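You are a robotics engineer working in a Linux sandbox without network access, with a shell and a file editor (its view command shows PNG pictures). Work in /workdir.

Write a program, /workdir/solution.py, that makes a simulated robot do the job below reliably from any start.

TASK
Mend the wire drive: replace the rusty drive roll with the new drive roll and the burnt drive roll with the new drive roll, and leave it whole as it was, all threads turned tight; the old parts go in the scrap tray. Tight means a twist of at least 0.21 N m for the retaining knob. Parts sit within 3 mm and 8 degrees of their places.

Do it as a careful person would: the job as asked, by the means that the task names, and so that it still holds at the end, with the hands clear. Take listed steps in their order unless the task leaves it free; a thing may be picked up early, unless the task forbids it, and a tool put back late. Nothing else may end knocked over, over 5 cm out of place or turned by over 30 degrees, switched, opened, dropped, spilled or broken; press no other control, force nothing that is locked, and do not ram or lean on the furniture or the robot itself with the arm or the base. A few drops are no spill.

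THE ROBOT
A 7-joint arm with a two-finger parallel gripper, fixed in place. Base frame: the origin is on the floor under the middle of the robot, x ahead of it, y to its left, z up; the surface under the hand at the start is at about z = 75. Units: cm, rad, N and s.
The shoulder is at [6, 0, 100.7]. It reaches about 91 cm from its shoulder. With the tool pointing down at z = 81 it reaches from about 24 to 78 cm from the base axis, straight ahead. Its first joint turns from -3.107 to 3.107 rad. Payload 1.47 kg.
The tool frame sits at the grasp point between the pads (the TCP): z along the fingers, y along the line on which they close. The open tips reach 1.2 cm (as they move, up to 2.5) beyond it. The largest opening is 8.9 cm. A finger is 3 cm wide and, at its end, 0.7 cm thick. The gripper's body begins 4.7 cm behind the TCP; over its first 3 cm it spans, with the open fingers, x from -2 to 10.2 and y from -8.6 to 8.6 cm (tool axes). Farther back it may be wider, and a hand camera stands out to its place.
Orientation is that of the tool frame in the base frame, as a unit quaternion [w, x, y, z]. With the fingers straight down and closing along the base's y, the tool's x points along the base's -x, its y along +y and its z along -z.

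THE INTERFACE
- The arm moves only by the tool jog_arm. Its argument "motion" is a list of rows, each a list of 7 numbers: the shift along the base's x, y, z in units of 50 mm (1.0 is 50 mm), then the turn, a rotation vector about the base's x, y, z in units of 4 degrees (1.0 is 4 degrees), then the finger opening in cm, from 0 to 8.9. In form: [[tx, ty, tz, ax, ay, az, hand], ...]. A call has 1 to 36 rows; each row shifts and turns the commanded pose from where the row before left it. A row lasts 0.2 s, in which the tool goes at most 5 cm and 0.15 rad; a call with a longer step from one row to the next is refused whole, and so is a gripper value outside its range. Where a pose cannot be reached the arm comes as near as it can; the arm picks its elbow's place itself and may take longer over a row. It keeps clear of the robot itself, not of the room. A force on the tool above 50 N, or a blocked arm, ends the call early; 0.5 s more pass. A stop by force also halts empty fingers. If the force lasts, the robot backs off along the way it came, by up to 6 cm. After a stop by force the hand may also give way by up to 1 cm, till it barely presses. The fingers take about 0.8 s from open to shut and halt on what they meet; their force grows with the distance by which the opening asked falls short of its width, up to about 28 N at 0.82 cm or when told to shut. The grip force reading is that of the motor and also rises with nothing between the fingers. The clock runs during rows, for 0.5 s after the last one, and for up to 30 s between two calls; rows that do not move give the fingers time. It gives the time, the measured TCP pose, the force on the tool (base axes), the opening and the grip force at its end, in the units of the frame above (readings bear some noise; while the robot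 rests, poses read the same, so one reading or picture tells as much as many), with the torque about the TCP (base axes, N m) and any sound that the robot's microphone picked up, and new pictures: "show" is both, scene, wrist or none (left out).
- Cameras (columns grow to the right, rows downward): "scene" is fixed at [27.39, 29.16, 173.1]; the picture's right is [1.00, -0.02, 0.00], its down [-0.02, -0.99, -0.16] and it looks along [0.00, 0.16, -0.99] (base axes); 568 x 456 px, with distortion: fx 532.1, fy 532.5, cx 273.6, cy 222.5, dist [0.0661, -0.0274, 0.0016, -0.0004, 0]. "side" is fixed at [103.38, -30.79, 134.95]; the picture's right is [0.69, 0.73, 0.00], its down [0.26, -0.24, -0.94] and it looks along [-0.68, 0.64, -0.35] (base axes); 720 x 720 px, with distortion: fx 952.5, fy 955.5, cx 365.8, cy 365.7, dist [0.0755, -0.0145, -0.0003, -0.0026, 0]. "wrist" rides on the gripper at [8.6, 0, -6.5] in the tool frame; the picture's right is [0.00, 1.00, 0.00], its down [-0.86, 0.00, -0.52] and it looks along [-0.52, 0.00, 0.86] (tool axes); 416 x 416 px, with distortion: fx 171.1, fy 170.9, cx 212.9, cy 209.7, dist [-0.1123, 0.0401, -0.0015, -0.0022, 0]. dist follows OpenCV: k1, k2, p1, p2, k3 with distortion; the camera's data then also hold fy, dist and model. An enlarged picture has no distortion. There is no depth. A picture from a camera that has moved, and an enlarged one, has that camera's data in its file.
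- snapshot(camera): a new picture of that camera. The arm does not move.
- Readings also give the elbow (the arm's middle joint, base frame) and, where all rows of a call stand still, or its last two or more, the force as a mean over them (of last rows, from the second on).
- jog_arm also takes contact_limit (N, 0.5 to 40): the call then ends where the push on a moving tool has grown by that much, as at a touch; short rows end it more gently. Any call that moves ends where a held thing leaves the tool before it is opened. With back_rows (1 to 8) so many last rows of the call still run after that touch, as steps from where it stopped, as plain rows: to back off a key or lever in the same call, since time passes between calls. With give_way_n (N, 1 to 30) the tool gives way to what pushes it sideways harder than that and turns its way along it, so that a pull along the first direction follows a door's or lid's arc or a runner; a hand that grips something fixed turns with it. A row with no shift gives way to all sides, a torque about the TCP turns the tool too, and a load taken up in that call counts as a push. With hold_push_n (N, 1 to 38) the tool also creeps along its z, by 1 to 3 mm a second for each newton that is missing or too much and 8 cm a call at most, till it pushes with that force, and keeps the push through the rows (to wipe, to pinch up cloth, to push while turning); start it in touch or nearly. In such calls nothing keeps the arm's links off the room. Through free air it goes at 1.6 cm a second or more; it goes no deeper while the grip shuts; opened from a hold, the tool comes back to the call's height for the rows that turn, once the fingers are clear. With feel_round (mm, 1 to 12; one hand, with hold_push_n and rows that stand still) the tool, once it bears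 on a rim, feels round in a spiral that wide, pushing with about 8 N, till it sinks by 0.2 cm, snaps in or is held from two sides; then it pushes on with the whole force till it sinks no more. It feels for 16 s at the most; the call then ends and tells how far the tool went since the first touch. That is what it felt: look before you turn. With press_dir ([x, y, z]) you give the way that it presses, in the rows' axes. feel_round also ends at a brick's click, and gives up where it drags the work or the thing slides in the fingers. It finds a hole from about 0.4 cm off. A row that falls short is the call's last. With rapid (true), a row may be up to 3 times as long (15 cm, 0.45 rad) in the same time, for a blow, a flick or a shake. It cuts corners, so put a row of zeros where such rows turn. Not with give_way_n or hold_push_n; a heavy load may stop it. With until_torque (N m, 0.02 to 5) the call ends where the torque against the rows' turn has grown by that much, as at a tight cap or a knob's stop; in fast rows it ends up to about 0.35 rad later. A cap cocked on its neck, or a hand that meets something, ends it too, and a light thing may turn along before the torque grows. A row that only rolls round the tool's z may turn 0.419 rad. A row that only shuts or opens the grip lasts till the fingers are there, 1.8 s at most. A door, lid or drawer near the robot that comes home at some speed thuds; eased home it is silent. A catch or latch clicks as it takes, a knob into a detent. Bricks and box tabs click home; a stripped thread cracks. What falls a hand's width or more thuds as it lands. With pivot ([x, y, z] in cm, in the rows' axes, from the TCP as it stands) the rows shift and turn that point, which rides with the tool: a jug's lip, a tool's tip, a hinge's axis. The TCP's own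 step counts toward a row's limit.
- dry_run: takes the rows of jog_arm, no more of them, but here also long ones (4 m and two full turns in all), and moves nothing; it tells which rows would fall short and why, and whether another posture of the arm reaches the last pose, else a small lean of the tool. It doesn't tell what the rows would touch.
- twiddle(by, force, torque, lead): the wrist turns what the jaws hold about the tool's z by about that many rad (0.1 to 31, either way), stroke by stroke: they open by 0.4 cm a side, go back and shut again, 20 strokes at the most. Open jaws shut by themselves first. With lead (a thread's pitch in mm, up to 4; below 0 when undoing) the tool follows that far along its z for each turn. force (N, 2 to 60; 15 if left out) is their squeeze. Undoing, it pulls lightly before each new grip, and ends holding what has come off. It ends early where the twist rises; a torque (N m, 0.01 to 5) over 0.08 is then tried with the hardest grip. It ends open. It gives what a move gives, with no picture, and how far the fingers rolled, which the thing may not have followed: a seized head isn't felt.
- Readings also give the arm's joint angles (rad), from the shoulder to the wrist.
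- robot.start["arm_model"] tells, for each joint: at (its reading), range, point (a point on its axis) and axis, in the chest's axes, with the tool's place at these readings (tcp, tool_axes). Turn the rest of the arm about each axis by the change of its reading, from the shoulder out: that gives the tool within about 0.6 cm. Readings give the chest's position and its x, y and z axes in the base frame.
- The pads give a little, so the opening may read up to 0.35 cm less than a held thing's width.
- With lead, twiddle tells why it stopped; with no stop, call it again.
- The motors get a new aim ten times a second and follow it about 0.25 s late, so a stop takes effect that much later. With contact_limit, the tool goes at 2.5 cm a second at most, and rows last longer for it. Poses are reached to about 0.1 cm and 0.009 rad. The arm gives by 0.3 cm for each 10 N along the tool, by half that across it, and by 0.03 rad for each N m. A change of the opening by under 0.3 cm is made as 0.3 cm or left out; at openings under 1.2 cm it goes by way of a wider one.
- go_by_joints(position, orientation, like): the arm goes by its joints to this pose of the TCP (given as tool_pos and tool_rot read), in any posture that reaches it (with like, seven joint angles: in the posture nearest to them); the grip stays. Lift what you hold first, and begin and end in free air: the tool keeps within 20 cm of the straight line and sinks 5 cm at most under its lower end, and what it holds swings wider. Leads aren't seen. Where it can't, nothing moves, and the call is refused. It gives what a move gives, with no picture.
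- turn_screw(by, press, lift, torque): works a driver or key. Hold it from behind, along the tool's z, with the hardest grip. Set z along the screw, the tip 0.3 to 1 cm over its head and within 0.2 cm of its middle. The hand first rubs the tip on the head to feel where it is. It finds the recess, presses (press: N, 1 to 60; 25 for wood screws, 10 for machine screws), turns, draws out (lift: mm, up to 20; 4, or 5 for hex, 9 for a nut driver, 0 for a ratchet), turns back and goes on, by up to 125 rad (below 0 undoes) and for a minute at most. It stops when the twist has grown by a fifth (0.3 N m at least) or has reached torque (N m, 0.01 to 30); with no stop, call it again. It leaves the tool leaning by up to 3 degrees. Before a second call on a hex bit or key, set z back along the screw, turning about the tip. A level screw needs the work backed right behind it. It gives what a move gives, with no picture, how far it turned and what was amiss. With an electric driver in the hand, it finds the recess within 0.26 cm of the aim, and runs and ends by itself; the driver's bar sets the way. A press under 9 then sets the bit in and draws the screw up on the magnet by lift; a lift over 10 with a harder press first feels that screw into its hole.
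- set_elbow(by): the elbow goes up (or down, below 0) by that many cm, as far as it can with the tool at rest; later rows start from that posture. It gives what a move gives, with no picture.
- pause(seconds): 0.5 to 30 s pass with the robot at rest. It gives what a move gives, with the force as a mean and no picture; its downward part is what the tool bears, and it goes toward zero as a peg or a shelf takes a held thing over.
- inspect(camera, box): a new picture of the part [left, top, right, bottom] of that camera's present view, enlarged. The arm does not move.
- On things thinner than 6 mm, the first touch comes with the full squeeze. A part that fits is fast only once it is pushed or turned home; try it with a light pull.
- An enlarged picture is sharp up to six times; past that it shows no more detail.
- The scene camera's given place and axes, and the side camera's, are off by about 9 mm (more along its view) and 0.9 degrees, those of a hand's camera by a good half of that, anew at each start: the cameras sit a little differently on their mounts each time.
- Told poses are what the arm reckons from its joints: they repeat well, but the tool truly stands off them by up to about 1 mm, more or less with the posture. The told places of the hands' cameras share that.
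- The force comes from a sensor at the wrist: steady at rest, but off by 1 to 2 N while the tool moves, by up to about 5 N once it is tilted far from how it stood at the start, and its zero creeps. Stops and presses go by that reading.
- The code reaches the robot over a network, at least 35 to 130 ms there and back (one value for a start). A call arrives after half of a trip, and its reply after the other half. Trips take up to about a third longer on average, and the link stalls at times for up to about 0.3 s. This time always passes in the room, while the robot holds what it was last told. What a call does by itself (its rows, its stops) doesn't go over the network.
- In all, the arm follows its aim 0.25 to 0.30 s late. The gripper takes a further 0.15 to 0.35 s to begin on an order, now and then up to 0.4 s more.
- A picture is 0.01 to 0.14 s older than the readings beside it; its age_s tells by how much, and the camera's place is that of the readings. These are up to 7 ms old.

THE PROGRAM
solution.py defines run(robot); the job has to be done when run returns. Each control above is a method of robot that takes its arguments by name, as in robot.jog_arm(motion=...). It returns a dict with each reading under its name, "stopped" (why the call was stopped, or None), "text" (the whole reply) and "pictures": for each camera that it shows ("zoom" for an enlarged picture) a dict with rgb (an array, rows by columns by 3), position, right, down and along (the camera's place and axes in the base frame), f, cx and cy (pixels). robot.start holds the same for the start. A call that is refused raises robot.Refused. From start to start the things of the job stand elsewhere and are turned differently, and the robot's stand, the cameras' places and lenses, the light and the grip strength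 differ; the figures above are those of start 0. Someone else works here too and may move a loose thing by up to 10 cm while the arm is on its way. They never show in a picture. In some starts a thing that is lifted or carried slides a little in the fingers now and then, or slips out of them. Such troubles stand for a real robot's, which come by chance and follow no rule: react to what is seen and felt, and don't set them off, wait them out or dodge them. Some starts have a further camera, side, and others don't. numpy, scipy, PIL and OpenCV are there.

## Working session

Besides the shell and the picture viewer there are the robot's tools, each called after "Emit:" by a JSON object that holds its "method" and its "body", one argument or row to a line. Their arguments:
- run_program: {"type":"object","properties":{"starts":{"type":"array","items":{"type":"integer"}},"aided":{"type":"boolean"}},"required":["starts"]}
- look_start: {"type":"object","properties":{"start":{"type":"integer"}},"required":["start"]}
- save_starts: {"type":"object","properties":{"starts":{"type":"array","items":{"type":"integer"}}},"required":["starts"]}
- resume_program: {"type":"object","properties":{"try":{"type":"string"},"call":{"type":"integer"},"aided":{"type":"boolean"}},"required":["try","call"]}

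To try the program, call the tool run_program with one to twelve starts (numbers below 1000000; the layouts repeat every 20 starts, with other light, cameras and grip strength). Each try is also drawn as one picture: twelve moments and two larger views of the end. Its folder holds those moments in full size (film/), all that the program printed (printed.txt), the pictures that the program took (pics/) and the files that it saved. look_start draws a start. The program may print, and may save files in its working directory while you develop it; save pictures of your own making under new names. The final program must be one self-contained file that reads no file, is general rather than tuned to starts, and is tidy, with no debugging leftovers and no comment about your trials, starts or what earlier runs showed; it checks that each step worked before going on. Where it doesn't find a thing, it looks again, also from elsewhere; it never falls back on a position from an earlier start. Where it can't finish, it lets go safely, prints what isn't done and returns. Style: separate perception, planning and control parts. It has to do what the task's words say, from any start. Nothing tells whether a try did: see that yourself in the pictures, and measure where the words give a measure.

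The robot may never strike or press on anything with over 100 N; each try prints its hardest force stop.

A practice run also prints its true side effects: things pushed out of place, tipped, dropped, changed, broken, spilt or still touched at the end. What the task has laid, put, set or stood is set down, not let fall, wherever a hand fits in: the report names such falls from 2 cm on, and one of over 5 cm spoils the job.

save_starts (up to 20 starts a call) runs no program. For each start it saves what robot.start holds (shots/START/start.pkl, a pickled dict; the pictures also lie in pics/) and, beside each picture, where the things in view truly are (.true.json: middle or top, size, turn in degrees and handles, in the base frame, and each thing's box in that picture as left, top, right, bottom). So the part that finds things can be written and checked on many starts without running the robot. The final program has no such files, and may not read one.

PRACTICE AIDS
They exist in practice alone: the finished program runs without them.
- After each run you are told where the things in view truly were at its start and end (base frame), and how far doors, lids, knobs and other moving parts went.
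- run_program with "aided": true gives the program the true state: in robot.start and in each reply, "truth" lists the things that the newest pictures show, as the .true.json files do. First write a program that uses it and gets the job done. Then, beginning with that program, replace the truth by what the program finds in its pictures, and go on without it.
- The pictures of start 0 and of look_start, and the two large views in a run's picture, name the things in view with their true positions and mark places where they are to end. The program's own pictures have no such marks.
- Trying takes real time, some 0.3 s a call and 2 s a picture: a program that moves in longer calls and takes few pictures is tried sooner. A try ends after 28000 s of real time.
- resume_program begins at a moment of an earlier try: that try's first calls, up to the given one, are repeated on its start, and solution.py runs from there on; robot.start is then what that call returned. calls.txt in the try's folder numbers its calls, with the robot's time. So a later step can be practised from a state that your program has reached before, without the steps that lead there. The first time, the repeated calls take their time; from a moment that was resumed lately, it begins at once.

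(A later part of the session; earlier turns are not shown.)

```bash
cd /workdir && cat build.sh && cat drop.sh && wc -l src/* && cat src/g_job.py
```

```text
#!/bin/bash
cd /workdir
cat src/[a-z]*.py > solution.py
[ "$1" = final ] || cat dev/hook.py >> solution.py
python3 -c "import ast;ast.parse(open('/workdir/solution.py').read())" && wc -l solution.py
#!/bin/bash
cd /workdir; ./build.sh; cat dev/x_drop.py >> solution.py; echo "SEED, WHICH, STOP_AFTER = $1, $2, $3" >> solution.py
  201 src/a_geometry.py
  215 src/b_models.py
  175 src/c_fit.py
  371 src/d_find.py
  331 src/e_plan.py
  164 src/f_control.py
  556 src/g_job.py
 2013 total


# ----------------------------------------------------------------------------------------------
# The job
# ----------------------------------------------------------------------------------------------

class Station:
    """The robot at the bench: it finds the things, and picks parts up and sets them down."""

    def __init__(self, robot):
        self.arm = Arm(robot)
        self.eyes = Eyes(robot, self.arm)
        self.bench = self.tray = None
        self.scene_error = np.zeros(3)
        self.white = np.ones(3)
        self.loose, self.first_views = [], []

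    def travel(self, goal):
        """Go to a tool pose over the things, and come down on it with care."""
        tool, load = self.arm.pose, self.arm.load
        hop = load and self.bench.hop(tool, goal, load)
        if hop:
            self.arm.move(*hop, shift_step=1.0)
        elif np.linalg.norm((goal.p - tool.p)[:2]) > 1 or angle_between(tool, goal) > 10 * DEG:
            self.back_off()
            self.arm.move(*self.bench.route(self.arm.pose, self.bench.drawn_back(goal)))
        if goal.p[2] < self.bench.travel_z - 0.1:
            self.arm.approach(goal)
        else:
            self.arm.move(goal)

    def back_off(self):
        tool = self.arm.pose
        if tool.p[2] < self.bench.travel_z - 0.3:
            near = leaned_into_reach(tool.shifted(-2.5 * tool.axis))
            self.arm.move(near, self.bench.drawn_back(near), shift_step=1.0)

    def lookouts(self):
        """Move the arm to one place after another, so that the cameras see past it."""
        yield
        tool = self.arm.pose
        self.arm.move(leaned_into_reach(Pose([*tool.p[:2], max(tool.p[2], 97.0)], tool.R)))
        for swing_by in (0, -30, 30, -60, 60):
            self.arm.move(lookout(bearing(tool.p) + swing_by * DEG))
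            yield

    def watch(self, point):
        self.travel(self.bench.looking_at(point, height=15.0))
        if self.arm.opening < FULL_OPENING - 0.3:
            self.arm.set_opening(FULL_OPENING)
        return self.eyes.wide()

    def views_round(self, point, height, half):
        """Enlarged views of a point: one from above it, then two pairs from opposite sides."""
        centre, views = self.bench.looking_at(point, height, ahead=6.0), []
        for shift in [(0, 0, 0), (0, 4, 0), (0, -4, 0), (-3.5, 0, 0), (3.5, 0, 0)]:
            self.travel(leaned_into_reach(centre @ Pose(shift)))
            views.append(self.eyes.close_up(point, half))
        return views

    # Finding the drive and the tray

    def find_drive(self):
        for _ in self.lookouts():
            for camera, least in ((self.eyes.overview, 0.5), (self.eyes.wide, 0.55)):
                score, guess = spot_drive(camera())
                if score < least:
                    continue
                self.arm.move(Bench(guess).looking_at(guess.p, height=15.0))
                view = self.eyes.close_up(guess([0, 1, 0]), 14)
                drive, share = fit_drive(view, guess, UNKNOWN, reach=4.5)
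                if share > 0.5:
                    return drive, guess
        raise NotFound("the wire drive was not found")

    def survey(self):
        """Find the drive, and use it to learn where the hand's camera sits."""
        drive, guess = self.find_drive()
        self.bench, sightings = Bench(drive), []
        for tool in list(self.bench.calibration_poses()):
            self.arm.move(tool)
            view = self.eyes.close_up(drive([0, 1, 0]), 10.5)
            seen, share = fit_drive(view, drive, UNKNOWN, reach=3.0)
            if share > 0.6:
                sightings.append((view, view.camera.inverse() @ seen))
        if len(sightings) < 4:
            raise Trouble("the wire drive could not be measured")
        mount, drive = calibrate(sightings, self.eyes.mount, drive)
        views = [view for view, _ in sightings if support([view], DRIVE.gears, drive, 0.06) > 0.7]
        if len(views) < max(4, len(sightings) - 1):
            raise Trouble("the views of the wire drive do not agree")
        self.eyes.mount, self.bench = mount, Bench(drive)
        self.scene_error = (drive.p - guess.p) * [1, 1, 0]
        self.white = colour_on(views, drive @ Pose([0, -1.2, 0]), 0.9, 0.0)
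        self.first_views = [self.watch(point) for point in self.bench.watch_points()]
        return views

    def sees_drive(self):
        """Bring the drive's pose up to date from where the hand is."""
        drive = self.bench.drive
        view = self.eyes.close_up(drive([0, 1, 0]), 8.5)
        for reach in (0.0, 2.5):
            seen, share = fit_drive(view, drive, reach=reach)
            if share > 0.6:
                self.bench.drive = seen
                return True
        return False

    def look_at_drive(self):
        self.travel(self.bench.looking_at(self.bench.drive.p, height=10.0, ahead=2.0))
        if not self.sees_drive():
            drive, _ = self.find_drive()
            self.bench.drive = Pose([*drive.p[:2], self.bench.drive.p[2]],
                                    Pose.level(drive.p, drive.yaw).R)
            self.travel(self.bench.looking_at(drive.p, height=10.0, ahead=2.0))
            if not self.sees_drive():
                raise Trouble("the wire drive was lost from sight")

    def sees_tray(self):
        """Bring the tray's pose, and that of what is in it, up to date from where the hand is."""
        score, tray = spot_tray(self.eyes.wide(), self.bench.floor_z)
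        if score < 0.7:
            return False
        if self.tray:
            tray = Pose.level(tray.p, self.tray.yaw + wrap(tray.yaw - self.tray.yaw, np.pi))
            for part in filter(self.in_tray, self.loose):
                part.pose = tray @ self.tray.inverse() @ part.pose
        self.tray = tray
        return True

    def look_at_tray(self):
        if self.tray:
            self.travel(self.bench.looking_at(self.tray.p, height=14.0))
            if self.sees_tray():
                return
        for _ in self.lookouts():
            score, guess = spot_tray(self.eyes.overview(), self.bench.floor_z)
            if score > 0.4 and self.bench.allows(guess.p):
                self.travel(self.bench.looking_at(guess.p + self.scene_error, height=17.0))
            if self.sees_tray():
                return
        raise NotFound("the scrap tray was not found")

    def in_tray(self, part):
        if part.pose is None:
            return False
        x, y, z = self.tray.inverse()(part.kind.middle(part.pose))
        return (np.abs([x, y]) < TRAY_SIZE / 2 - 1.2).all() and z < TRAY_RIM

    # Finding loose parts

    def likely_places(self, kind):
        """Points on the bench near which such a part seems to stand, the likeliest first."""
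        bench = self.bench
        level = bench.floor_z + kind.height
        for view_from in [None] + [(x, y) for y in (-6, 6) for x in (-18, 0, 18)] + [None]:
            if view_from:
                centre = np.r_[bench.first_seen([*view_from, 0])[:2], level]
                self.travel(bench.looking_at(centre, height=17.0))
                spots = spot_rounds(self.eyes.close_up(centre, 14), kind, centre, 14)
            else:
                centre = np.r_[bench.drive.p[:2], level]
                spots = [(score, point + self.scene_error)
                         for score, point in spot_rounds(self.eyes.overview(), kind, centre, 38, 9)]
            for score, point in spots:
                if score > 0.5 and bench.allows(point) and not bench.over_drive(point):
                    yield point

    def standing_near(self, kind, point):
        """The poses and views of parts that stand on the bench or on the deck near a point."""
        levels = np.array([self.bench.floor_z, self.bench.drive.p[2] + DECK_Z]) + kind.height
        place = np.r_[point[:2], levels[0]]
        self.travel(self.bench.looking_at(place))
        view = self.eyes.close_up(place, 9)
        tops = [top for z in levels
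                for score, top in spot_rounds(view, kind, np.r_[place[:2], z], 8, 3) if score > 0.4]
        for top in sorted(tops, key=lambda top: np.linalg.norm(top - point)):
            view = self.eyes.close_up(top, 3.5)
            pose, share = fit_standing(view, kind, top)
            if share > kind.sure:
                yield pose, [view]

    def left_standing(self, kind, last):
        """The pose and views of a part that still stands upright where it was set down."""
        views = self.views_round(kind.middle(last), height=10.0, half=4.5)
        pose = fit(views, kind.contour, last, UPRIGHT, (0.5, 0.35, 0.25, 0.15, 0.1, 0.06))
        if support(views, kind.contour, pose) > 1.2 * kind.sure:
            yield pose, views

    def fallen_near(self, kind, point):
        """The poses and views of parts that lie where the bench no longer looks as it did."""
        def distance(place):
            return np.linalg.norm((place - point)[:2])

        watched = zip(self.bench.watch_points(), self.first_views)
        for centre, before in sorted(watched, key=lambda pair: distance(pair[0])):
            now = self.watch(centre)
            places = [self.bench.landing(now.camera.p, spot)
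                      for spot in spot_changes(before, now, centre, 14)]
            for place in sorted(filter(self.bench.allows, places), key=distance)[:12]:
                views = self.views_round(place, height=10.0, half=4.5)
                pose, share = fit_fallen(views, kind, place)
                if share > kind.sure:
                    yield pose, views

    def sightings(self, part):
        """Poses and views of parts of its kind, from the likeliest place to the least likely."""
        kind, last = part.kind, part.pose
        if kind is KNOB and last and last.tilt < DEG and not part.fallen:
            yield from self.left_standing(kind, last)
        if last:
            for search in (self.standing_near, self.fallen_near)[::-1 if part.fallen else 1]:
                yield from search(kind, last.p)
        for place in self.likely_places(kind) if kind is ROLL else []:
            yield from self.standing_near(kind, place)
        if not last:
            yield from self.fallen_near(kind, self.bench.drive.p)

    def is_wanted(self, part, pose, views):
        """A roll's state is told by its face's colour; one on its edge is the one that is missing."""
        if self.bench.is_mounted(part.kind, pose.p) or not self.bench.has_room_for(part.kind, pose):
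            return False
        if part.kind is KNOB:
            return is_black(colour_on(views, pose, 1.0, KNOB.grip_height) / self.white)
        if pose.tilt < 50 * DEG:
            return roll_state(colour_on(views, pose, 1.55, ROLL.height) / self.white) == part.state
        return all(np.linalg.norm(other.pose.p - pose.p) > 2 for other in self.others(part))

    def others(self, part):
        return [other for other in self.loose if other is not part and other.pose]

    def find(self, part):
        for pose, views in self.sightings(part):
            if self.is_wanted(part, pose, views):
                part.pose = levelled(pose)
                return
        raise NotFound(f"the {part.name} was not found")

    # Picking up and setting down

    def surroundings(self, part):
        """Points on whatever stands round a part, other than the drive."""
        middle, floor_z = part.kind.middle(part.pose), self.bench.floor_z
        if self.bench.over_drive(middle):
            return np.empty((0, 3))
        views = self.views_round(middle + 5 * UP, height=13.0, half=14.0)
        points = raised_points(views, floor_z, self.bench.travel_z - 2)
        own = distance_to(part.kind.solids, part.pose.inverse()(points)) < 0.5
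        return filled_out(points[~own & ~self.bench.over_drive(points, 0.6)], floor_z)

    def known_obstacles(self, part):
        points = [other.kind.cover(other.pose) for other in self.others(part)]
        return np.vstack([self.bench.obstacles(), tray_rim(self.tray), *points])

    def pick(self, part):
        """Take hold of a part that lies loose."""
        kind = part.kind
        tool = plan_grasp(kind, part.pose, self.bench.floor_z, self.known_obstacles(part),
                          self.surroundings(part), part.failed_grasps)
        if not tool:
            part.failed_grasps = []
            raise Trouble(f"the hand has no room at the {part.name}")
        part.failed_grasps.append(tool)
        self.arm.set_opening(kind.wide)
        self.travel(tool.shifted(-4 * tool.axis))
        view = self.eyes.close_up(kind.middle(part.pose), 3.4)
        seen, share = fit_part([view], kind, part.pose, RESTING * [0.4, 0.4, 0.1, 1, 1, 1])
        moved = kind.grip_point(seen) - kind.grip_point(part.pose)
        if share < 0.8 * kind.sure or np.linalg.norm(moved) > 0.8:
            raise Trouble(f"the {part.name} is no longer where it was")
        self.close_in(tool.shifted(moved), kind)
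        self.arm.take(part, levelled(seen))

    def fetch(self, part):
        self.find(part)
        self.pick(part)

    def close_in(self, tool, kind):
        """Bring the open fingers down beside a part."""
        self.arm.approach(tool.shifted(-(kind.height - kind.tip_height + 0.6) * tool.axis))
        self.arm.probe(tool.p - self.arm.aim.p, shift_step=0.15)
        if not self.arm.is_at(tool, 0.35):
            raise Trouble(f"the fingers met something beside the {kind.name}")

    def measure_grip(self, part):
        kind = part.kind
        view = self.eyes.close_up(self.arm.pose(kind.middle(part.held)), 3.0, past_load=False)
        held, share = fit_held(view, kind, part.held)
        if share > 0.35:
            part.held = held
        return share > 0.35

    def lower(self, part, tool):
        """Set the held part down at a tool pose; tells whether it came to stand there."""
        self.travel(leaned_into_reach(tool.shifted(3.0 * UP)))
        self.arm.approach(tool.shifted(2.0 * UP))
        if not self.arm.probe(-3.3 * UP) or self.arm.pose.p[2] > tool.p[2] + 0.6:
            return False
        self.arm.set_opening(part.kind.width + 0.7)
        part.pose = Pose.level([*part.pose.p[:2], part.kind.bottom(tool @ part.held)], part.pose.yaw)
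        return True

    def park(self, part, spot):
        """Stand the held part on a spot of the drive."""
        def plan():
            return plan_setting_down(part.kind, part.held, self.bench.drive(spot),
                                     self.known_obstacles(part), self.bench.facing)

        self.travel(plan().shifted(3.5 * UP))
        if not self.sees_drive():
            self.look_at_drive()
        self.measure_grip(part)
        if not self.lower(part, plan()):
            raise Trouble(f"the {part.name} could not be set down on the deck")
        self.back_off()


class Job(Station):
    """The steps of the repair, each tried until it has been seen to work."""

    TRIES = 9

    def __init__(self, robot):
        super().__init__(robot)
        self.left = ["replacing the rusty drive roll", "replacing the burnt drive roll",
                     "the last look at the scrap tray"]

    def persist(self, step, *arguments):
        tries = self.TRIES
        while True:
            try:
                return step(*arguments)
            except Trouble as trouble:
                tries -= trouble.cost
                if tries <= 0:
                    raise
                print(f"{trouble}; trying again")
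            self.recover()

    def recover(self):
        if not self.arm.load and self.arm.grip_force > 3:
            self.arm.set_opening(self.arm.width + 0.8)
        if self.bench:
            self.back_off()
        if self.arm.wound_up:
            self.arm.unwind()

    def run(self):
        views = self.persist(self.survey)

        def rustiness(x):
            knob = [Cylinder((0, 0), KNOB.radius, (ROLL.height + 1.4, ROLL.height + KNOB.height))]
            red, _, blue = colour_on(views, self.bench.on_shaft(x), 1.7, ROLL.height, knob)
            return red / blue

        shafts = sorted(self.bench.mounted, key=rustiness, reverse=True)
        old_rolls = Part(ROLL, "rusty"), Part(ROLL, "burnt")
        self.persist(self.look_at_tray)
        for old, x in zip(old_rolls, shafts):
            self.replace_roll(old, x)
            self.left.pop(0)
        for old, x in zip(old_rolls, shafts):
            self.persist(self.scrap_roll, old, x)
        self.left.pop(0)
        self.clear_hand()

    def replace_roll(self, old, x):
        knob = Part(KNOB)
        self.loose += [knob, old]
        self.persist(self.take_off_knob, knob, x)
        self.persist(self.scrap_roll, old, x)
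        self.persist(self.mount_roll, Part(ROLL, "new"), x)
        self.persist(self.mount_knob, knob, x)
        self.loose.remove(knob)

    # Work at a shaft

    def go_to_shaft(self, kind, x, z):
        """Bring the open fingers down beside a part that sits on a shaft."""
        def plan():
            return straight_grasp(kind, self.bench.on_shaft(x, z), self.bench.facing)

        self.look_at_drive()
        self.arm.set_opening(kind.width + 0.9)
        self.travel(plan().shifted(3.5 * UP))
        if not self.sees_drive():
            raise Trouble("the wire drive was lost from sight")
        self.close_in(plan(), kind)

    def knob_height(self, x):
        """How high the knob stands on a shaft, or None if it is not there."""
        self.look_at_drive()
        view = self.eyes.close_up(self.bench.on_shaft(x, 3.2).p, 3.5)
        spread = np.r_[0.03, 0.03, 0.5, 1 * DEG, 1 * DEG, 1 * DEG]
        pose, share = max((fit_part([view], KNOB, self.bench.on_shaft(x, z), spread, (0.15, 0.1))
                           for z in np.arange(ROLL.height, STUD_TOP + 0.2, 0.3)),
                          key=lambda result: result[1])
        return pose.p[2] - self.bench.drive.p[2] if share > KNOB.sure else None

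    def roll_is_seated(self, x):
        self.look_at_drive()
        shaft = self.bench.on_shaft(x)
        view = self.eyes.close_up(shaft(UP), 3.5)
        pose, share = max((fit_part([view], ROLL, shaft.shifted(z * UP), RESTING, (0.2, 0.1))
                           for z in (0.0, 0.6, 1.2)), key=lambda result: result[1])
        return (share > ROLL.sure and np.linalg.norm(pose.p - shaft.p) < 0.2
                and pose.tilt < 4 * DEG)

    def line_up(self, part, x, z, gap):
        """Hold a part straight over its place on a shaft, with a gap under it."""
        def plan():
            return plan_mounting(part.kind, part.held, self.bench.on_shaft(x, z),
                                 self.known_obstacles(part))

        def demand(good_grip):
            if not good_grip:
                self.park(part, deck_corner(x))
                raise Trouble(f"the {part.name} needs a new grip")

        demand(grip_is_fit(part.kind, part.held))
        self.travel(plan().shifted((gap + 0.5) * UP))
        if not self.sees_drive():
            self.look_at_drive()
        for step in (self.travel, self.arm.approach):
            demand(self.measure_grip(part) and grip_is_fit(part.kind, part.held))
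            step(plan().shifted(gap * UP))
            self.sees_drive()

    def slide_down(self, part, z):
        """Lower a held part on its shaft, feeling for the way if it catches. Tells if it is down."""
        def gap():
            return part.pose.p[2] - self.bench.drive.p[2] - z

        for limit in (3.0, 5.0):
            if gap() > 0.25:
                self.arm.probe(-(gap() + 0.45) * UP, shift_step=0.08, limit=limit)
        if gap() > 0.25:
            self.arm.feel_in()
        return -0.4 < gap() < 0.28

    def unscrew(self, knob, x, z):
        self.go_to_shaft(KNOB, x, z)
        held = self.arm.pose.inverse() @ self.bench.on_shaft(x, z)
        for _ in range(5):
            if self.arm.twiddle(by=-20, lead=-THREAD_PITCH_MM):
                break
        if "come off" not in self.arm.stopped:
            raise Trouble(f"the retaining knob did not come off ({self.arm.stopped})")
        self.arm.carry(knob, self.arm.pose @ held)
        self.bench.mounted[x] = 1
        if self.arm.probe(0.8 * UP, limit=4.0):
            self.arm.set_opening(KNOB.width + 0.9)
            raise Trouble("the retaining knob still hangs on its thread")

    def lift_off(self, old, x):
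        self.go_to_shaft(ROLL, x, 0.0)
        self.arm.take(old, self.bench.on_shaft(x))
        self.bench.mounted[x] = 0
        if self.arm.probe((STUD_TOP + 0.5) * UP, shift_step=0.15, limit=12.0):
            self.arm.set_opening(ROLL.width + 0.7)
            raise Trouble(f"the {old.name} sticks on its shaft")

    # The four steps; each takes up from where its last try left off

    def take_off_knob(self, knob, x):
        if not self.arm.load:
            z = self.knob_height(x)
            if z is not None or self.bench.mounted[x] == 2:
                self.unscrew(knob, x, z or ROLL.height)
            else:
                self.fetch(knob)
        straight = grip_is_fit(KNOB, knob.held)
        self.park(knob, self.bench.knob_spot(x) if straight else deck_corner(-x))

    def is_scrapped(self, old):
        self.look_at_tray()
        self.find(old)
        return self.in_tray(old)

    def scrap_roll(self, old, x):
        if old.pose is None:
            self.lift_off(old, x)
        elif not self.arm.load:
            if self.is_scrapped(old):
                if not old.fallen:
                    return
                old.fallen = False
            self.pick(old)
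        self.look_at_tray()
        self.measure_grip(old)
        for spot in tray_spots(self.tray, [other.pose.p for other in self.others(old)]):
            if self.lower(old, plan_setting_down(ROLL, old.held, spot, self.known_obstacles(old),
                                                 self.bench.facing)):
                break
        if self.arm.load or not self.is_scrapped(old):
            raise Trouble(f"the {old.name} is not in the tray")

    def mount_roll(self, new, x):
        if self.arm.load or new.pose is None or not self.roll_is_seated(x):
            if not self.arm.load:
                self.fetch(new)
            self.line_up(new, x, 0.0, STUD_TOP + 0.5)
            if not self.slide_down(new, 0.0):
                raise Trouble("the new drive roll did not go down on its shaft")
            self.arm.set_opening(ROLL.width + 0.5)
            if not self.roll_is_seated(x):
                raise Trouble("the new drive roll does not sit on its shaft")
        self.bench.mounted[x] = 1

    def mount_knob(self, knob, x):
        z = None if self.arm.load else self.knob_height(x)
        if z is not None:
            self.go_to_shaft(KNOB, x, z)
        else:
            if not self.arm.load:
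                self.fetch(knob)
            self.line_up(knob, x, THREAD_START, STUD_TOP - THREAD_START + 0.5)
            if not self.slide_down(knob, THREAD_START):
                raise Trouble("the retaining knob did not find its stud")
        for _ in range(5):
            if self.arm.twiddle(by=20, lead=THREAD_PITCH_MM, torque=1.4 * TIGHT_TWIST):
                break
        if "torque" not in self.arm.stopped or not self.arm.bears_twist(1.15 * TIGHT_TWIST):
            raise Trouble(f"the retaining knob did not come tight ({self.arm.stopped})")
        z = self.knob_height(x)
        if z is None or abs(z - ROLL.height) > 0.2:
            raise Trouble("the retaining knob does not sit on its roll")
        self.bench.mounted[x] = 2

    # Leaving the bench

    def clear_hand(self):
        self.travel(self.bench.looking_at(self.bench.drive.p, height=17.0, ahead=8.0))

    def let_go(self):
        """Put down whatever is in the hand, and draw the hand away."""
        self.recover()
        part = self.arm.load
        if part:
            taken = [self.bench.drive.inverse()(other.pose.p)[0] for other in self.others(part)
                     if self.bench.over_drive(other.pose.p)]
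            self.park(part, deck_corner(-taken[0] if taken else 1))
        if self.bench:
            self.clear_hand()


def run(robot):
    job = Job(robot)
    try:
        job.run()
    except (Trouble, robot.Refused) as trouble:
        print(f"Stopped: {trouble}. Not done: {', '.join(job.left) or 'drawing the hand away'}.")
        try:
            job.persist(job.let_go)
        except (Trouble, robot.Refused) as trouble:
            print(f"The hand could not be cleared: {trouble}.")
```

```bash
cd /workdir && cat src/e_plan.py
```

```text
# ----------------------------------------------------------------------------------------------
# Planning
# ----------------------------------------------------------------------------------------------

SHOULDER = np.array([6.0, 0.0, 100.7])
WRIST_BEHIND, WRIST_INSIDE, WRIST_REACH = 24.7, 7.6, 63.6
WRIST_ROLL = 155 * DEG
NEAREST, FARTHEST = 29.0, 82.0
YAWS = np.arange(0, 360, 5) * DEG


def bearing(point):
    return np.arctan2(*(point - SHOULDER)[1::-1])


def distance_out(point):
    return np.linalg.norm((point - SHOULDER)[:2])


def wrist_roll(tool):
    return wrap(tool.yaw - bearing(tool.p))


def in_reach(tool):
    flange = tool.p - WRIST_BEHIND * tool.axis
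    out = heading(bearing(flange))
    wrist = flange - WRIST_INSIDE * unit(out - tool.axis * (out @ tool.axis))
    return np.linalg.norm(wrist - SHOULDER) < WRIST_REACH


def leaned_into_reach(tool, pivot=None):
    """The tool pose, with the fingers tipped outwards about a point as far as the reach needs."""
    pivot = tool.p if pivot is None else pivot
    hinge = np.cross(heading(bearing(tool.p)), UP)
    for angle in np.arange(0, 31) * DEG:
        lean = turn(hinge * angle)
        leaned = Pose(pivot + lean @ (tool.p - pivot), lean @ tool.R)
        if in_reach(leaned):
            break
    return leaned


def lookout(yaw):
    """A tool pose near the robot, from where the hand's camera overlooks the bench."""
    return Pose.hanging(SHOULDER + 34 * heading(yaw) + 6 * UP, yaw)


def path(start, goal, roll, shift_step, turn_step):
    """Tool poses along a straight line that turn the way round that the wrist's roll allows."""
    rolling = wrist_roll(goal) - roll - wrap(wrist_roll(start) - roll)
    if abs(wrap(rolling)) < 5 * DEG:
        rolling = wrap(rolling)
    twist = rolling + wrap(bearing(goal.p) - bearing(start.p))
    first, last = (rotvec_of(swing(-UP, pose.axis)) for pose in (start, goal))
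    count = int(max(np.linalg.norm(goal.p - start.p) / shift_step,
                    (abs(twist) + np.linalg.norm(last - first)) / turn_step)) + 1
    return [Pose(start.p + s * (goal.p - start.p),
                 turn(first + s * (last - first)) @ Pose.hanging(goal.p, start.yaw + s * twist).R)
            for s in np.linspace(0, 1, count + 1)]


class Bench:
    """What is known of the room round the drive, and the tool poses that follow from it.

    Mounted counts the parts on each shaft.
    """

    def __init__(self, drive):
        self.drive = drive
        self.first_seen = drive
        self.mounted = {-SHAFT_X: 2, SHAFT_X: 2}
        x, z = np.meshgrid(np.arange(-45, 35, 1.0), np.arange(0, 26, 1.0))
        behind = np.stack([x, FREE_BEHIND + 0.2 * z, FOOT_Z + z], -1).reshape(-1, 3)
        self.backdrop = drive(behind)
        self.body = np.vstack([solid.cover(0.3) for solid in drive_solids()])

    @property
    def floor_z(self):
        return self.drive.p[2] + FOOT_Z

    @property
    def travel_z(self):
        return self.drive.p[2] + 8.5

    @property
    def facing(self):
        """The hand's yaw with the camera over the pressure rollers."""
        return self.drive.yaw + np.pi / 2

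    def safe_z(self, tool):
        """The travelling height, raised by as much as a leaning tool's camera may hang down."""
        return self.travel_z + max(0.0, 10.3 * np.sin(tool.tilt) - 4.7 * np.cos(tool.tilt) - 3.2)

    def on_shaft(self, x, z=0.0):
        return self.drive @ Pose([x, 0, z])

    def knob_spot(self, x):
        """Where a shaft's knob waits: far from the bench's edge, if the upright hand gets there."""
        tool = Pose.hanging(self.drive(KNOB_STAND + 7.5 * UP), self.facing)
        return KNOB_STAND if in_reach(tool) else deck_corner(-x)

    def over_drive(self, points, margin=0.0):
        return (np.abs(self.drive.inverse()(points)[..., :2] - DECK_MIDDLE) < DECK_HALF + margin).all(-1)

    def landing(self, eye, point):
        """Where the middle of a part would rest that is seen from the eye in line with a point."""
        ray = (point - eye) / (eye - point)[2]
        line = eye + ray * (eye[2] - np.arange(self.travel_z, self.floor_z + 1.3, -0.2))[:, None]
        free = distance_to(drive_solids(), self.drive.inverse()(line)) > 1.0
        return line[-1] if free.all() else line[free.argmin()]

    def has_room_for(self, kind, pose):
        """Whether a part could lie like this, neither in the drive nor under the bench."""
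        depth = -distance_to(drive_solids(), (self.drive.inverse() @ pose)(kind.rim_points)).min()
        return depth < 0.6 and kind.bottom(pose) > self.floor_z - 1.8

    def is_mounted(self, kind, point):
        """Whether a part of this kind at a point is one that is known to be on a shaft."""
        return any(np.linalg.norm((self.on_shaft(x).p - point)[:2]) < 1.5
                   for x, count in self.mounted.items() if count > (kind is KNOB))

    def obstacles(self):
        """Points on top of the drive, of what is on its shafts and of the board behind it."""
        shafts = [solid.cover(0.3) for x, count in self.mounted.items()
                  for solid in shaft_solids(x, count)]
        return np.vstack([self.drive(np.vstack([self.body, *shafts])), self.backdrop])

    def allows(self, point):
        """Whether the hand may go to a point."""
        return (self.first_seen.inverse()(point)[1] < FREE_BEHIND
                and NEAREST - 4 < distance_out(point) < FARTHEST)

    def looking_at(self, point, height=13.0, ahead=5.0):
        """A tool pose from which the camera looks almost straight down on a point."""
        room = FREE_BEHIND - self.first_seen.inverse()(point)[1]
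        ahead = max(ahead, 9.0 - room)
        yaw = bearing(point) + np.clip(wrap(self.facing - bearing(point)), -np.pi / 2, np.pi / 2)
        tcp = np.r_[(point - ahead * heading(yaw))[:2], max(point[2] + height, self.travel_z)]
        tcp += heading(bearing(tcp)) * max(0.0, NEAREST - distance_out(tcp))
        return leaned_into_reach(Pose.hanging(tcp, yaw))

    def calibration_poses(self):
        target = self.drive([0, 1.5, 0])
        for yaw, pitch in [(0, 0), (0, 25), (80, 20), (80, 0), (-80, 0), (-80, 20)]:
            tool = Pose.hanging(target, self.facing + yaw * DEG)
            tool = tool @ Pose(R=turn([0, pitch * DEG, 0])) @ Pose([0, 0, -11.2])
            if abs(wrist_roll(tool)) < WRIST_ROLL:
                yield leaned_into_reach(tool, target)

    def watch_points(self):
        """Points on the bench about which a part that slips may come to rest."""
        places = [(-17, 2), (0, -9), (17, 2), (0, 11), (0, 2)]
        return self.first_seen([(x, y, FOOT_Z / 2) for x, y in places])

    def route(self, start, goal):
        """Tool poses that lead over the things to above a goal, and turn clear of the board."""
        height = max(self.safe_z(start), self.safe_z(goal))
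        ends = [end.shifted(UP * max(0.0, height - end.p[2])) for end in (start, goal)]
        if abs(wrap(goal.yaw - start.yaw)) > 20 * DEG:
            back = self.first_seen.R[:, 1]
            ends[1:1] = [end.shifted(-back * max(0.0, (end.p - self.first_seen.p) @ back - 6))
                         for end in ends]
        return [leaned_into_reach(end) for end in ends]

    def hop(self, start, goal, load):
        """Tool poses that take an upright knob low between its stand and a shaft, or None."""
        ends = [self.drive.inverse() @ end @ load.held for end in (start, goal)]
        near, far = sorted(ends, key=lambda end: np.linalg.norm((end.p - KNOB_STAND)[:2]))
        if (load.kind is KNOB and max(end.tilt for end in (start, goal, *ends)) < 8 * DEG
                and np.linalg.norm((near.p - KNOB_STAND)[:2]) < 1
                and np.hypot(abs(far.p[0]) - SHAFT_X, far.p[1]) < 1):
            return [tool.shifted(UP * max(0.0, STUD_TOP + 0.6 - end.p[2]))
                    for tool, end in zip((start, goal), ends)]
        return None

    def drawn_back(self, tool):
        """The tool pose moved back along the fingers to the travelling height."""
        distance = max(0.0, self.travel_z - tool.p[2]) / max(0.4, np.cos(tool.tilt))
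        return leaned_into_reach(tool.shifted(-distance * tool.axis))


def clearance(tool, opening, points, enough=1.0):
    """The least distance between the hand, on its way in, and points over its fingertips."""
    local = tool.inverse()(points)
    local = local[(local[:, 2] < tip_reach(opening) + 0.1) & (np.abs(local[:, :2]) < 12).all(1)]
    return min(enough, distance_to(hand_solids(opening), local).min()) if len(local) else enough


def fingertips(kind):
    half = kind.width / 2 + 0.7
    return np.array(rectangle((-1.5, 1.5), (-half, half), tip_reach(kind.width)))


def grip_is_fit(kind, held):
    """Whether a part held like this can be put on its shaft; a knob is also turned in that grip."""
    lean, offset = (4 * DEG, 0.3) if kind is KNOB else (15 * DEG, 0.8)
    return (held.inverse()(fingertips(kind))[:, 2].min() > 0.1 and held.axis[2] < -np.cos(lean)
            and abs(held.p[0] - kind.grip_shift) < offset)


def grasp_at(kind, point, axes, shift, depth):
    """The tool pose with a point between the pads, shift towards the camera and depth from the tips."""
    return Pose(point - axes @ [shift, 0, tip_reach(kind.width) - depth], axes)


def straight_grasp(kind, part, yaw):
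    axes = swing(UP, part.axis) @ Pose.hanging(part.p, yaw).R
    return grasp_at(kind, kind.grip_point(part), axes, kind.grip_shift,
                    kind.grip_height - kind.tip_height)


def grasps_from_end(kind, part):
    """Tool poses that come at a standing or leaning part about along its axis."""
    point, up = kind.grip_point(part), part.axis * np.sign(part.axis[2])
    room = kind.grip_height - kind.tip_height if part.axis[2] > 0 else 0.4
    for pitch in np.array([0, 12, -12, 24, -24]) * DEG:
        shift = -0.6 * np.sign(pitch) or kind.grip_shift
        depth = (room - 0.9 * abs(np.sin(pitch))) / np.cos(pitch)
        for yaw in YAWS if depth > 0 else []:
            axes = swing(UP, up) @ Pose.hanging(point, yaw).R @ turn([0, pitch, 0])
            yield grasp_at(kind, point, axes, shift, depth)


def grasps_from_side(kind, part):
    """Tool poses that come down on a leaning or lying part, and close along a level line."""
    point, along = kind.grip_point(part), np.arctan2(part.axis[1], part.axis[0])
    room = point[2] - kind.bottom(part) - 0.25
    for pitch in np.array([0, 12, -12, 24, -24, 36, -36]) * DEG:
        for shift in [0.0, 0.6, -0.6] + [1.0, -1.0] * (kind is ROLL):
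            corner = (1.5 + shift * np.sign(pitch)) * abs(np.sin(pitch))
            depth = min(0.9, (room - corner) / np.cos(pitch))
            for yaw in (along, along + np.pi) if depth > 0.5 else []:
                axes = Pose.hanging(point, yaw).R @ turn([0, pitch, 0])
                yield grasp_at(kind, point, axes, shift, depth)


def grasps(kind, part, floor_z):
    """Tool poses that pinch a part across its axis, with the fingertips over what it rests on."""
    tools = list(grasps_from_end(kind, part)) if part.tilt < 55 * DEG else []
    tools += grasps_from_side(kind, part) if part.tilt > 30 * DEG else []
    for tool in tools:
        sunk = floor_z + 0.2 - tool(fingertips(kind))[:, 2].min()
        yield tool.shifted(-np.clip(sunk, 0, 0.4) * tool.axis)


def plan_grasp(kind, part, floor_z, points, seen, failed):
    """The best grasp that is unlike those that failed, or None if none leaves the hand room.

    Of the points, those only seen may belong to things that are taller than they look.
    """
    best = (-np.inf, None)
    points = np.vstack([points, seen])
    points = points[np.linalg.norm((points - part.p)[:, :2], axis=1) < 22]
    if_tall = np.c_[seen[::3, :2], np.full(len(seen[::3]), floor_z + 11)]
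    for tool in grasps(kind, part, floor_z):
        held = tool.inverse() @ part
        askew = held.tilt if kind.bore else np.arccos(np.clip(-held.axis[2], -1, 1))
        skew = abs(wrap(held.yaw + np.pi / 2, HEX_STEP)) if kind.bore and askew < 0.5 else 0.0
        if part.axis[2] < -np.cos(35 * DEG):
            askew *= 3
        cost = (4 * abs(tool.R[2, 1]) + 0.2 * skew + 0.02 * wrist_roll(tool) ** 2
                + (0.35 if kind.bore else 0.7) * (askew > 3 * DEG) + 0.3 * askew)
        if (1.5 - cost < best[0] or tool.tilt > 37 * DEG or abs(wrist_roll(tool)) > WRIST_ROLL
                or not in_reach(tool.shifted(-4 * tool.axis))
                or any(angle_between(tool, other) < 11 * DEG
                       and np.linalg.norm(tool.p - other.p) < 0.5 for other in failed)):
            continue
        room = clearance(tool, kind.wide, points, enough=1.5)
        if room > -0.4:
            merit = (np.sqrt(room) if room > 0 else 10 * room - 1) - cost
            merit += 0.2 * max(-1.0, clearance(tool, kind.wide, if_tall))
            best = max(best, (merit, tool), key=lambda option: option[0])
    return best[1]


def plan_mounting(kind, held, goal, points):
    """The tool pose that puts a held part on its shaft with the most room round the fingers."""
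    steps = np.arange(6) * HEX_STEP if kind.bore else YAWS
    tools = [goal @ Pose.level((0, 0, 0), step) @ held.inverse() for step in steps]
    tools = [tool for tool in tools if abs(wrist_roll(tool)) < WRIST_ROLL]
    return max(tools, key=lambda tool: clearance(tool, kind.width + 0.5, points)
               - 0.2 * abs(wrap(tool.yaw - goal.yaw - np.pi / 2)))


def standing_on(kind, held, point, axes):
    """The tool pose with about these axes that sets a held part down on a point."""
    axes = leaned_into_reach(Pose(point - axes @ held.p + 1.5 * UP, axes), point).R
    part = Pose(R=axes) @ held
    return Pose(point - np.r_[part.p[:2], kind.bottom(part)], axes)


def plan_setting_down(kind, held, point, points, near_yaw):
    """The tool pose that sets a held part down as upright as it can, with room round the hand."""
    levelling = rotvec_of(swing(held.axis, -UP))
    angle, best = np.linalg.norm(levelling), (-np.inf, None)
    for lean in np.r_[np.arange(min(angle, 60 * DEG), 0, -6 * DEG), 0]:
        for yaw in YAWS[::2]:
            axes = Pose.hanging(point, yaw).R @ turn(unit(levelling) * lean)
            tool = standing_on(kind, held, point, axes)
            askew = np.arccos(np.clip((tool @ held).axis[2], -1, 1))
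            cost = 2 * askew + 0.1 * abs(wrap(yaw - near_yaw))
            awkward = (tool(fingertips(kind))[:, 2].min() < point[2] + 0.1
                       or not in_reach(tool.shifted(1.0 * UP)))
            if (1 - cost < best[0] or (lean and awkward)
                    or abs(wrist_roll(tool)) > WRIST_ROLL - lean):
                continue
            room = clearance(tool, kind.wide, points)
            best = max(best, (room - 3 * (room < 0.1) - cost, tool), key=lambda option: option[0])
    return best[1]


def deck_corner(side):
    return DECK_CORNER * [np.sign(side), 1, 1]


def tray_rim(tray):
    return tray(np.vstack([polygon(rectangle((-x, x), (-y, y), TRAY_RIM), 0.3).points
                           for x, y in (TRAY_SIZE / 2 - TRAY_WALL, TRAY_SIZE / 2 - 0.15)]))


def tray_spots(tray, taken):
    """Places on the tray's floor for a roll, the freest first."""
    spots = tray([(0, y, TRAY_FLOOR) for y in (-2.9, 2.9, -4.2, 4.2, 0)])

    def merit(index):
        gaps = [np.linalg.norm((spots[index] - other)[:2]) for other in taken]
        return min(gaps + [5.5]) - 0.3 * (index > 1) + 0.01 * np.linalg.norm(spots[index] - SHOULDER)

    return [spots[index] for index in sorted(range(len(spots)), key=merit, reverse=True)]
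```

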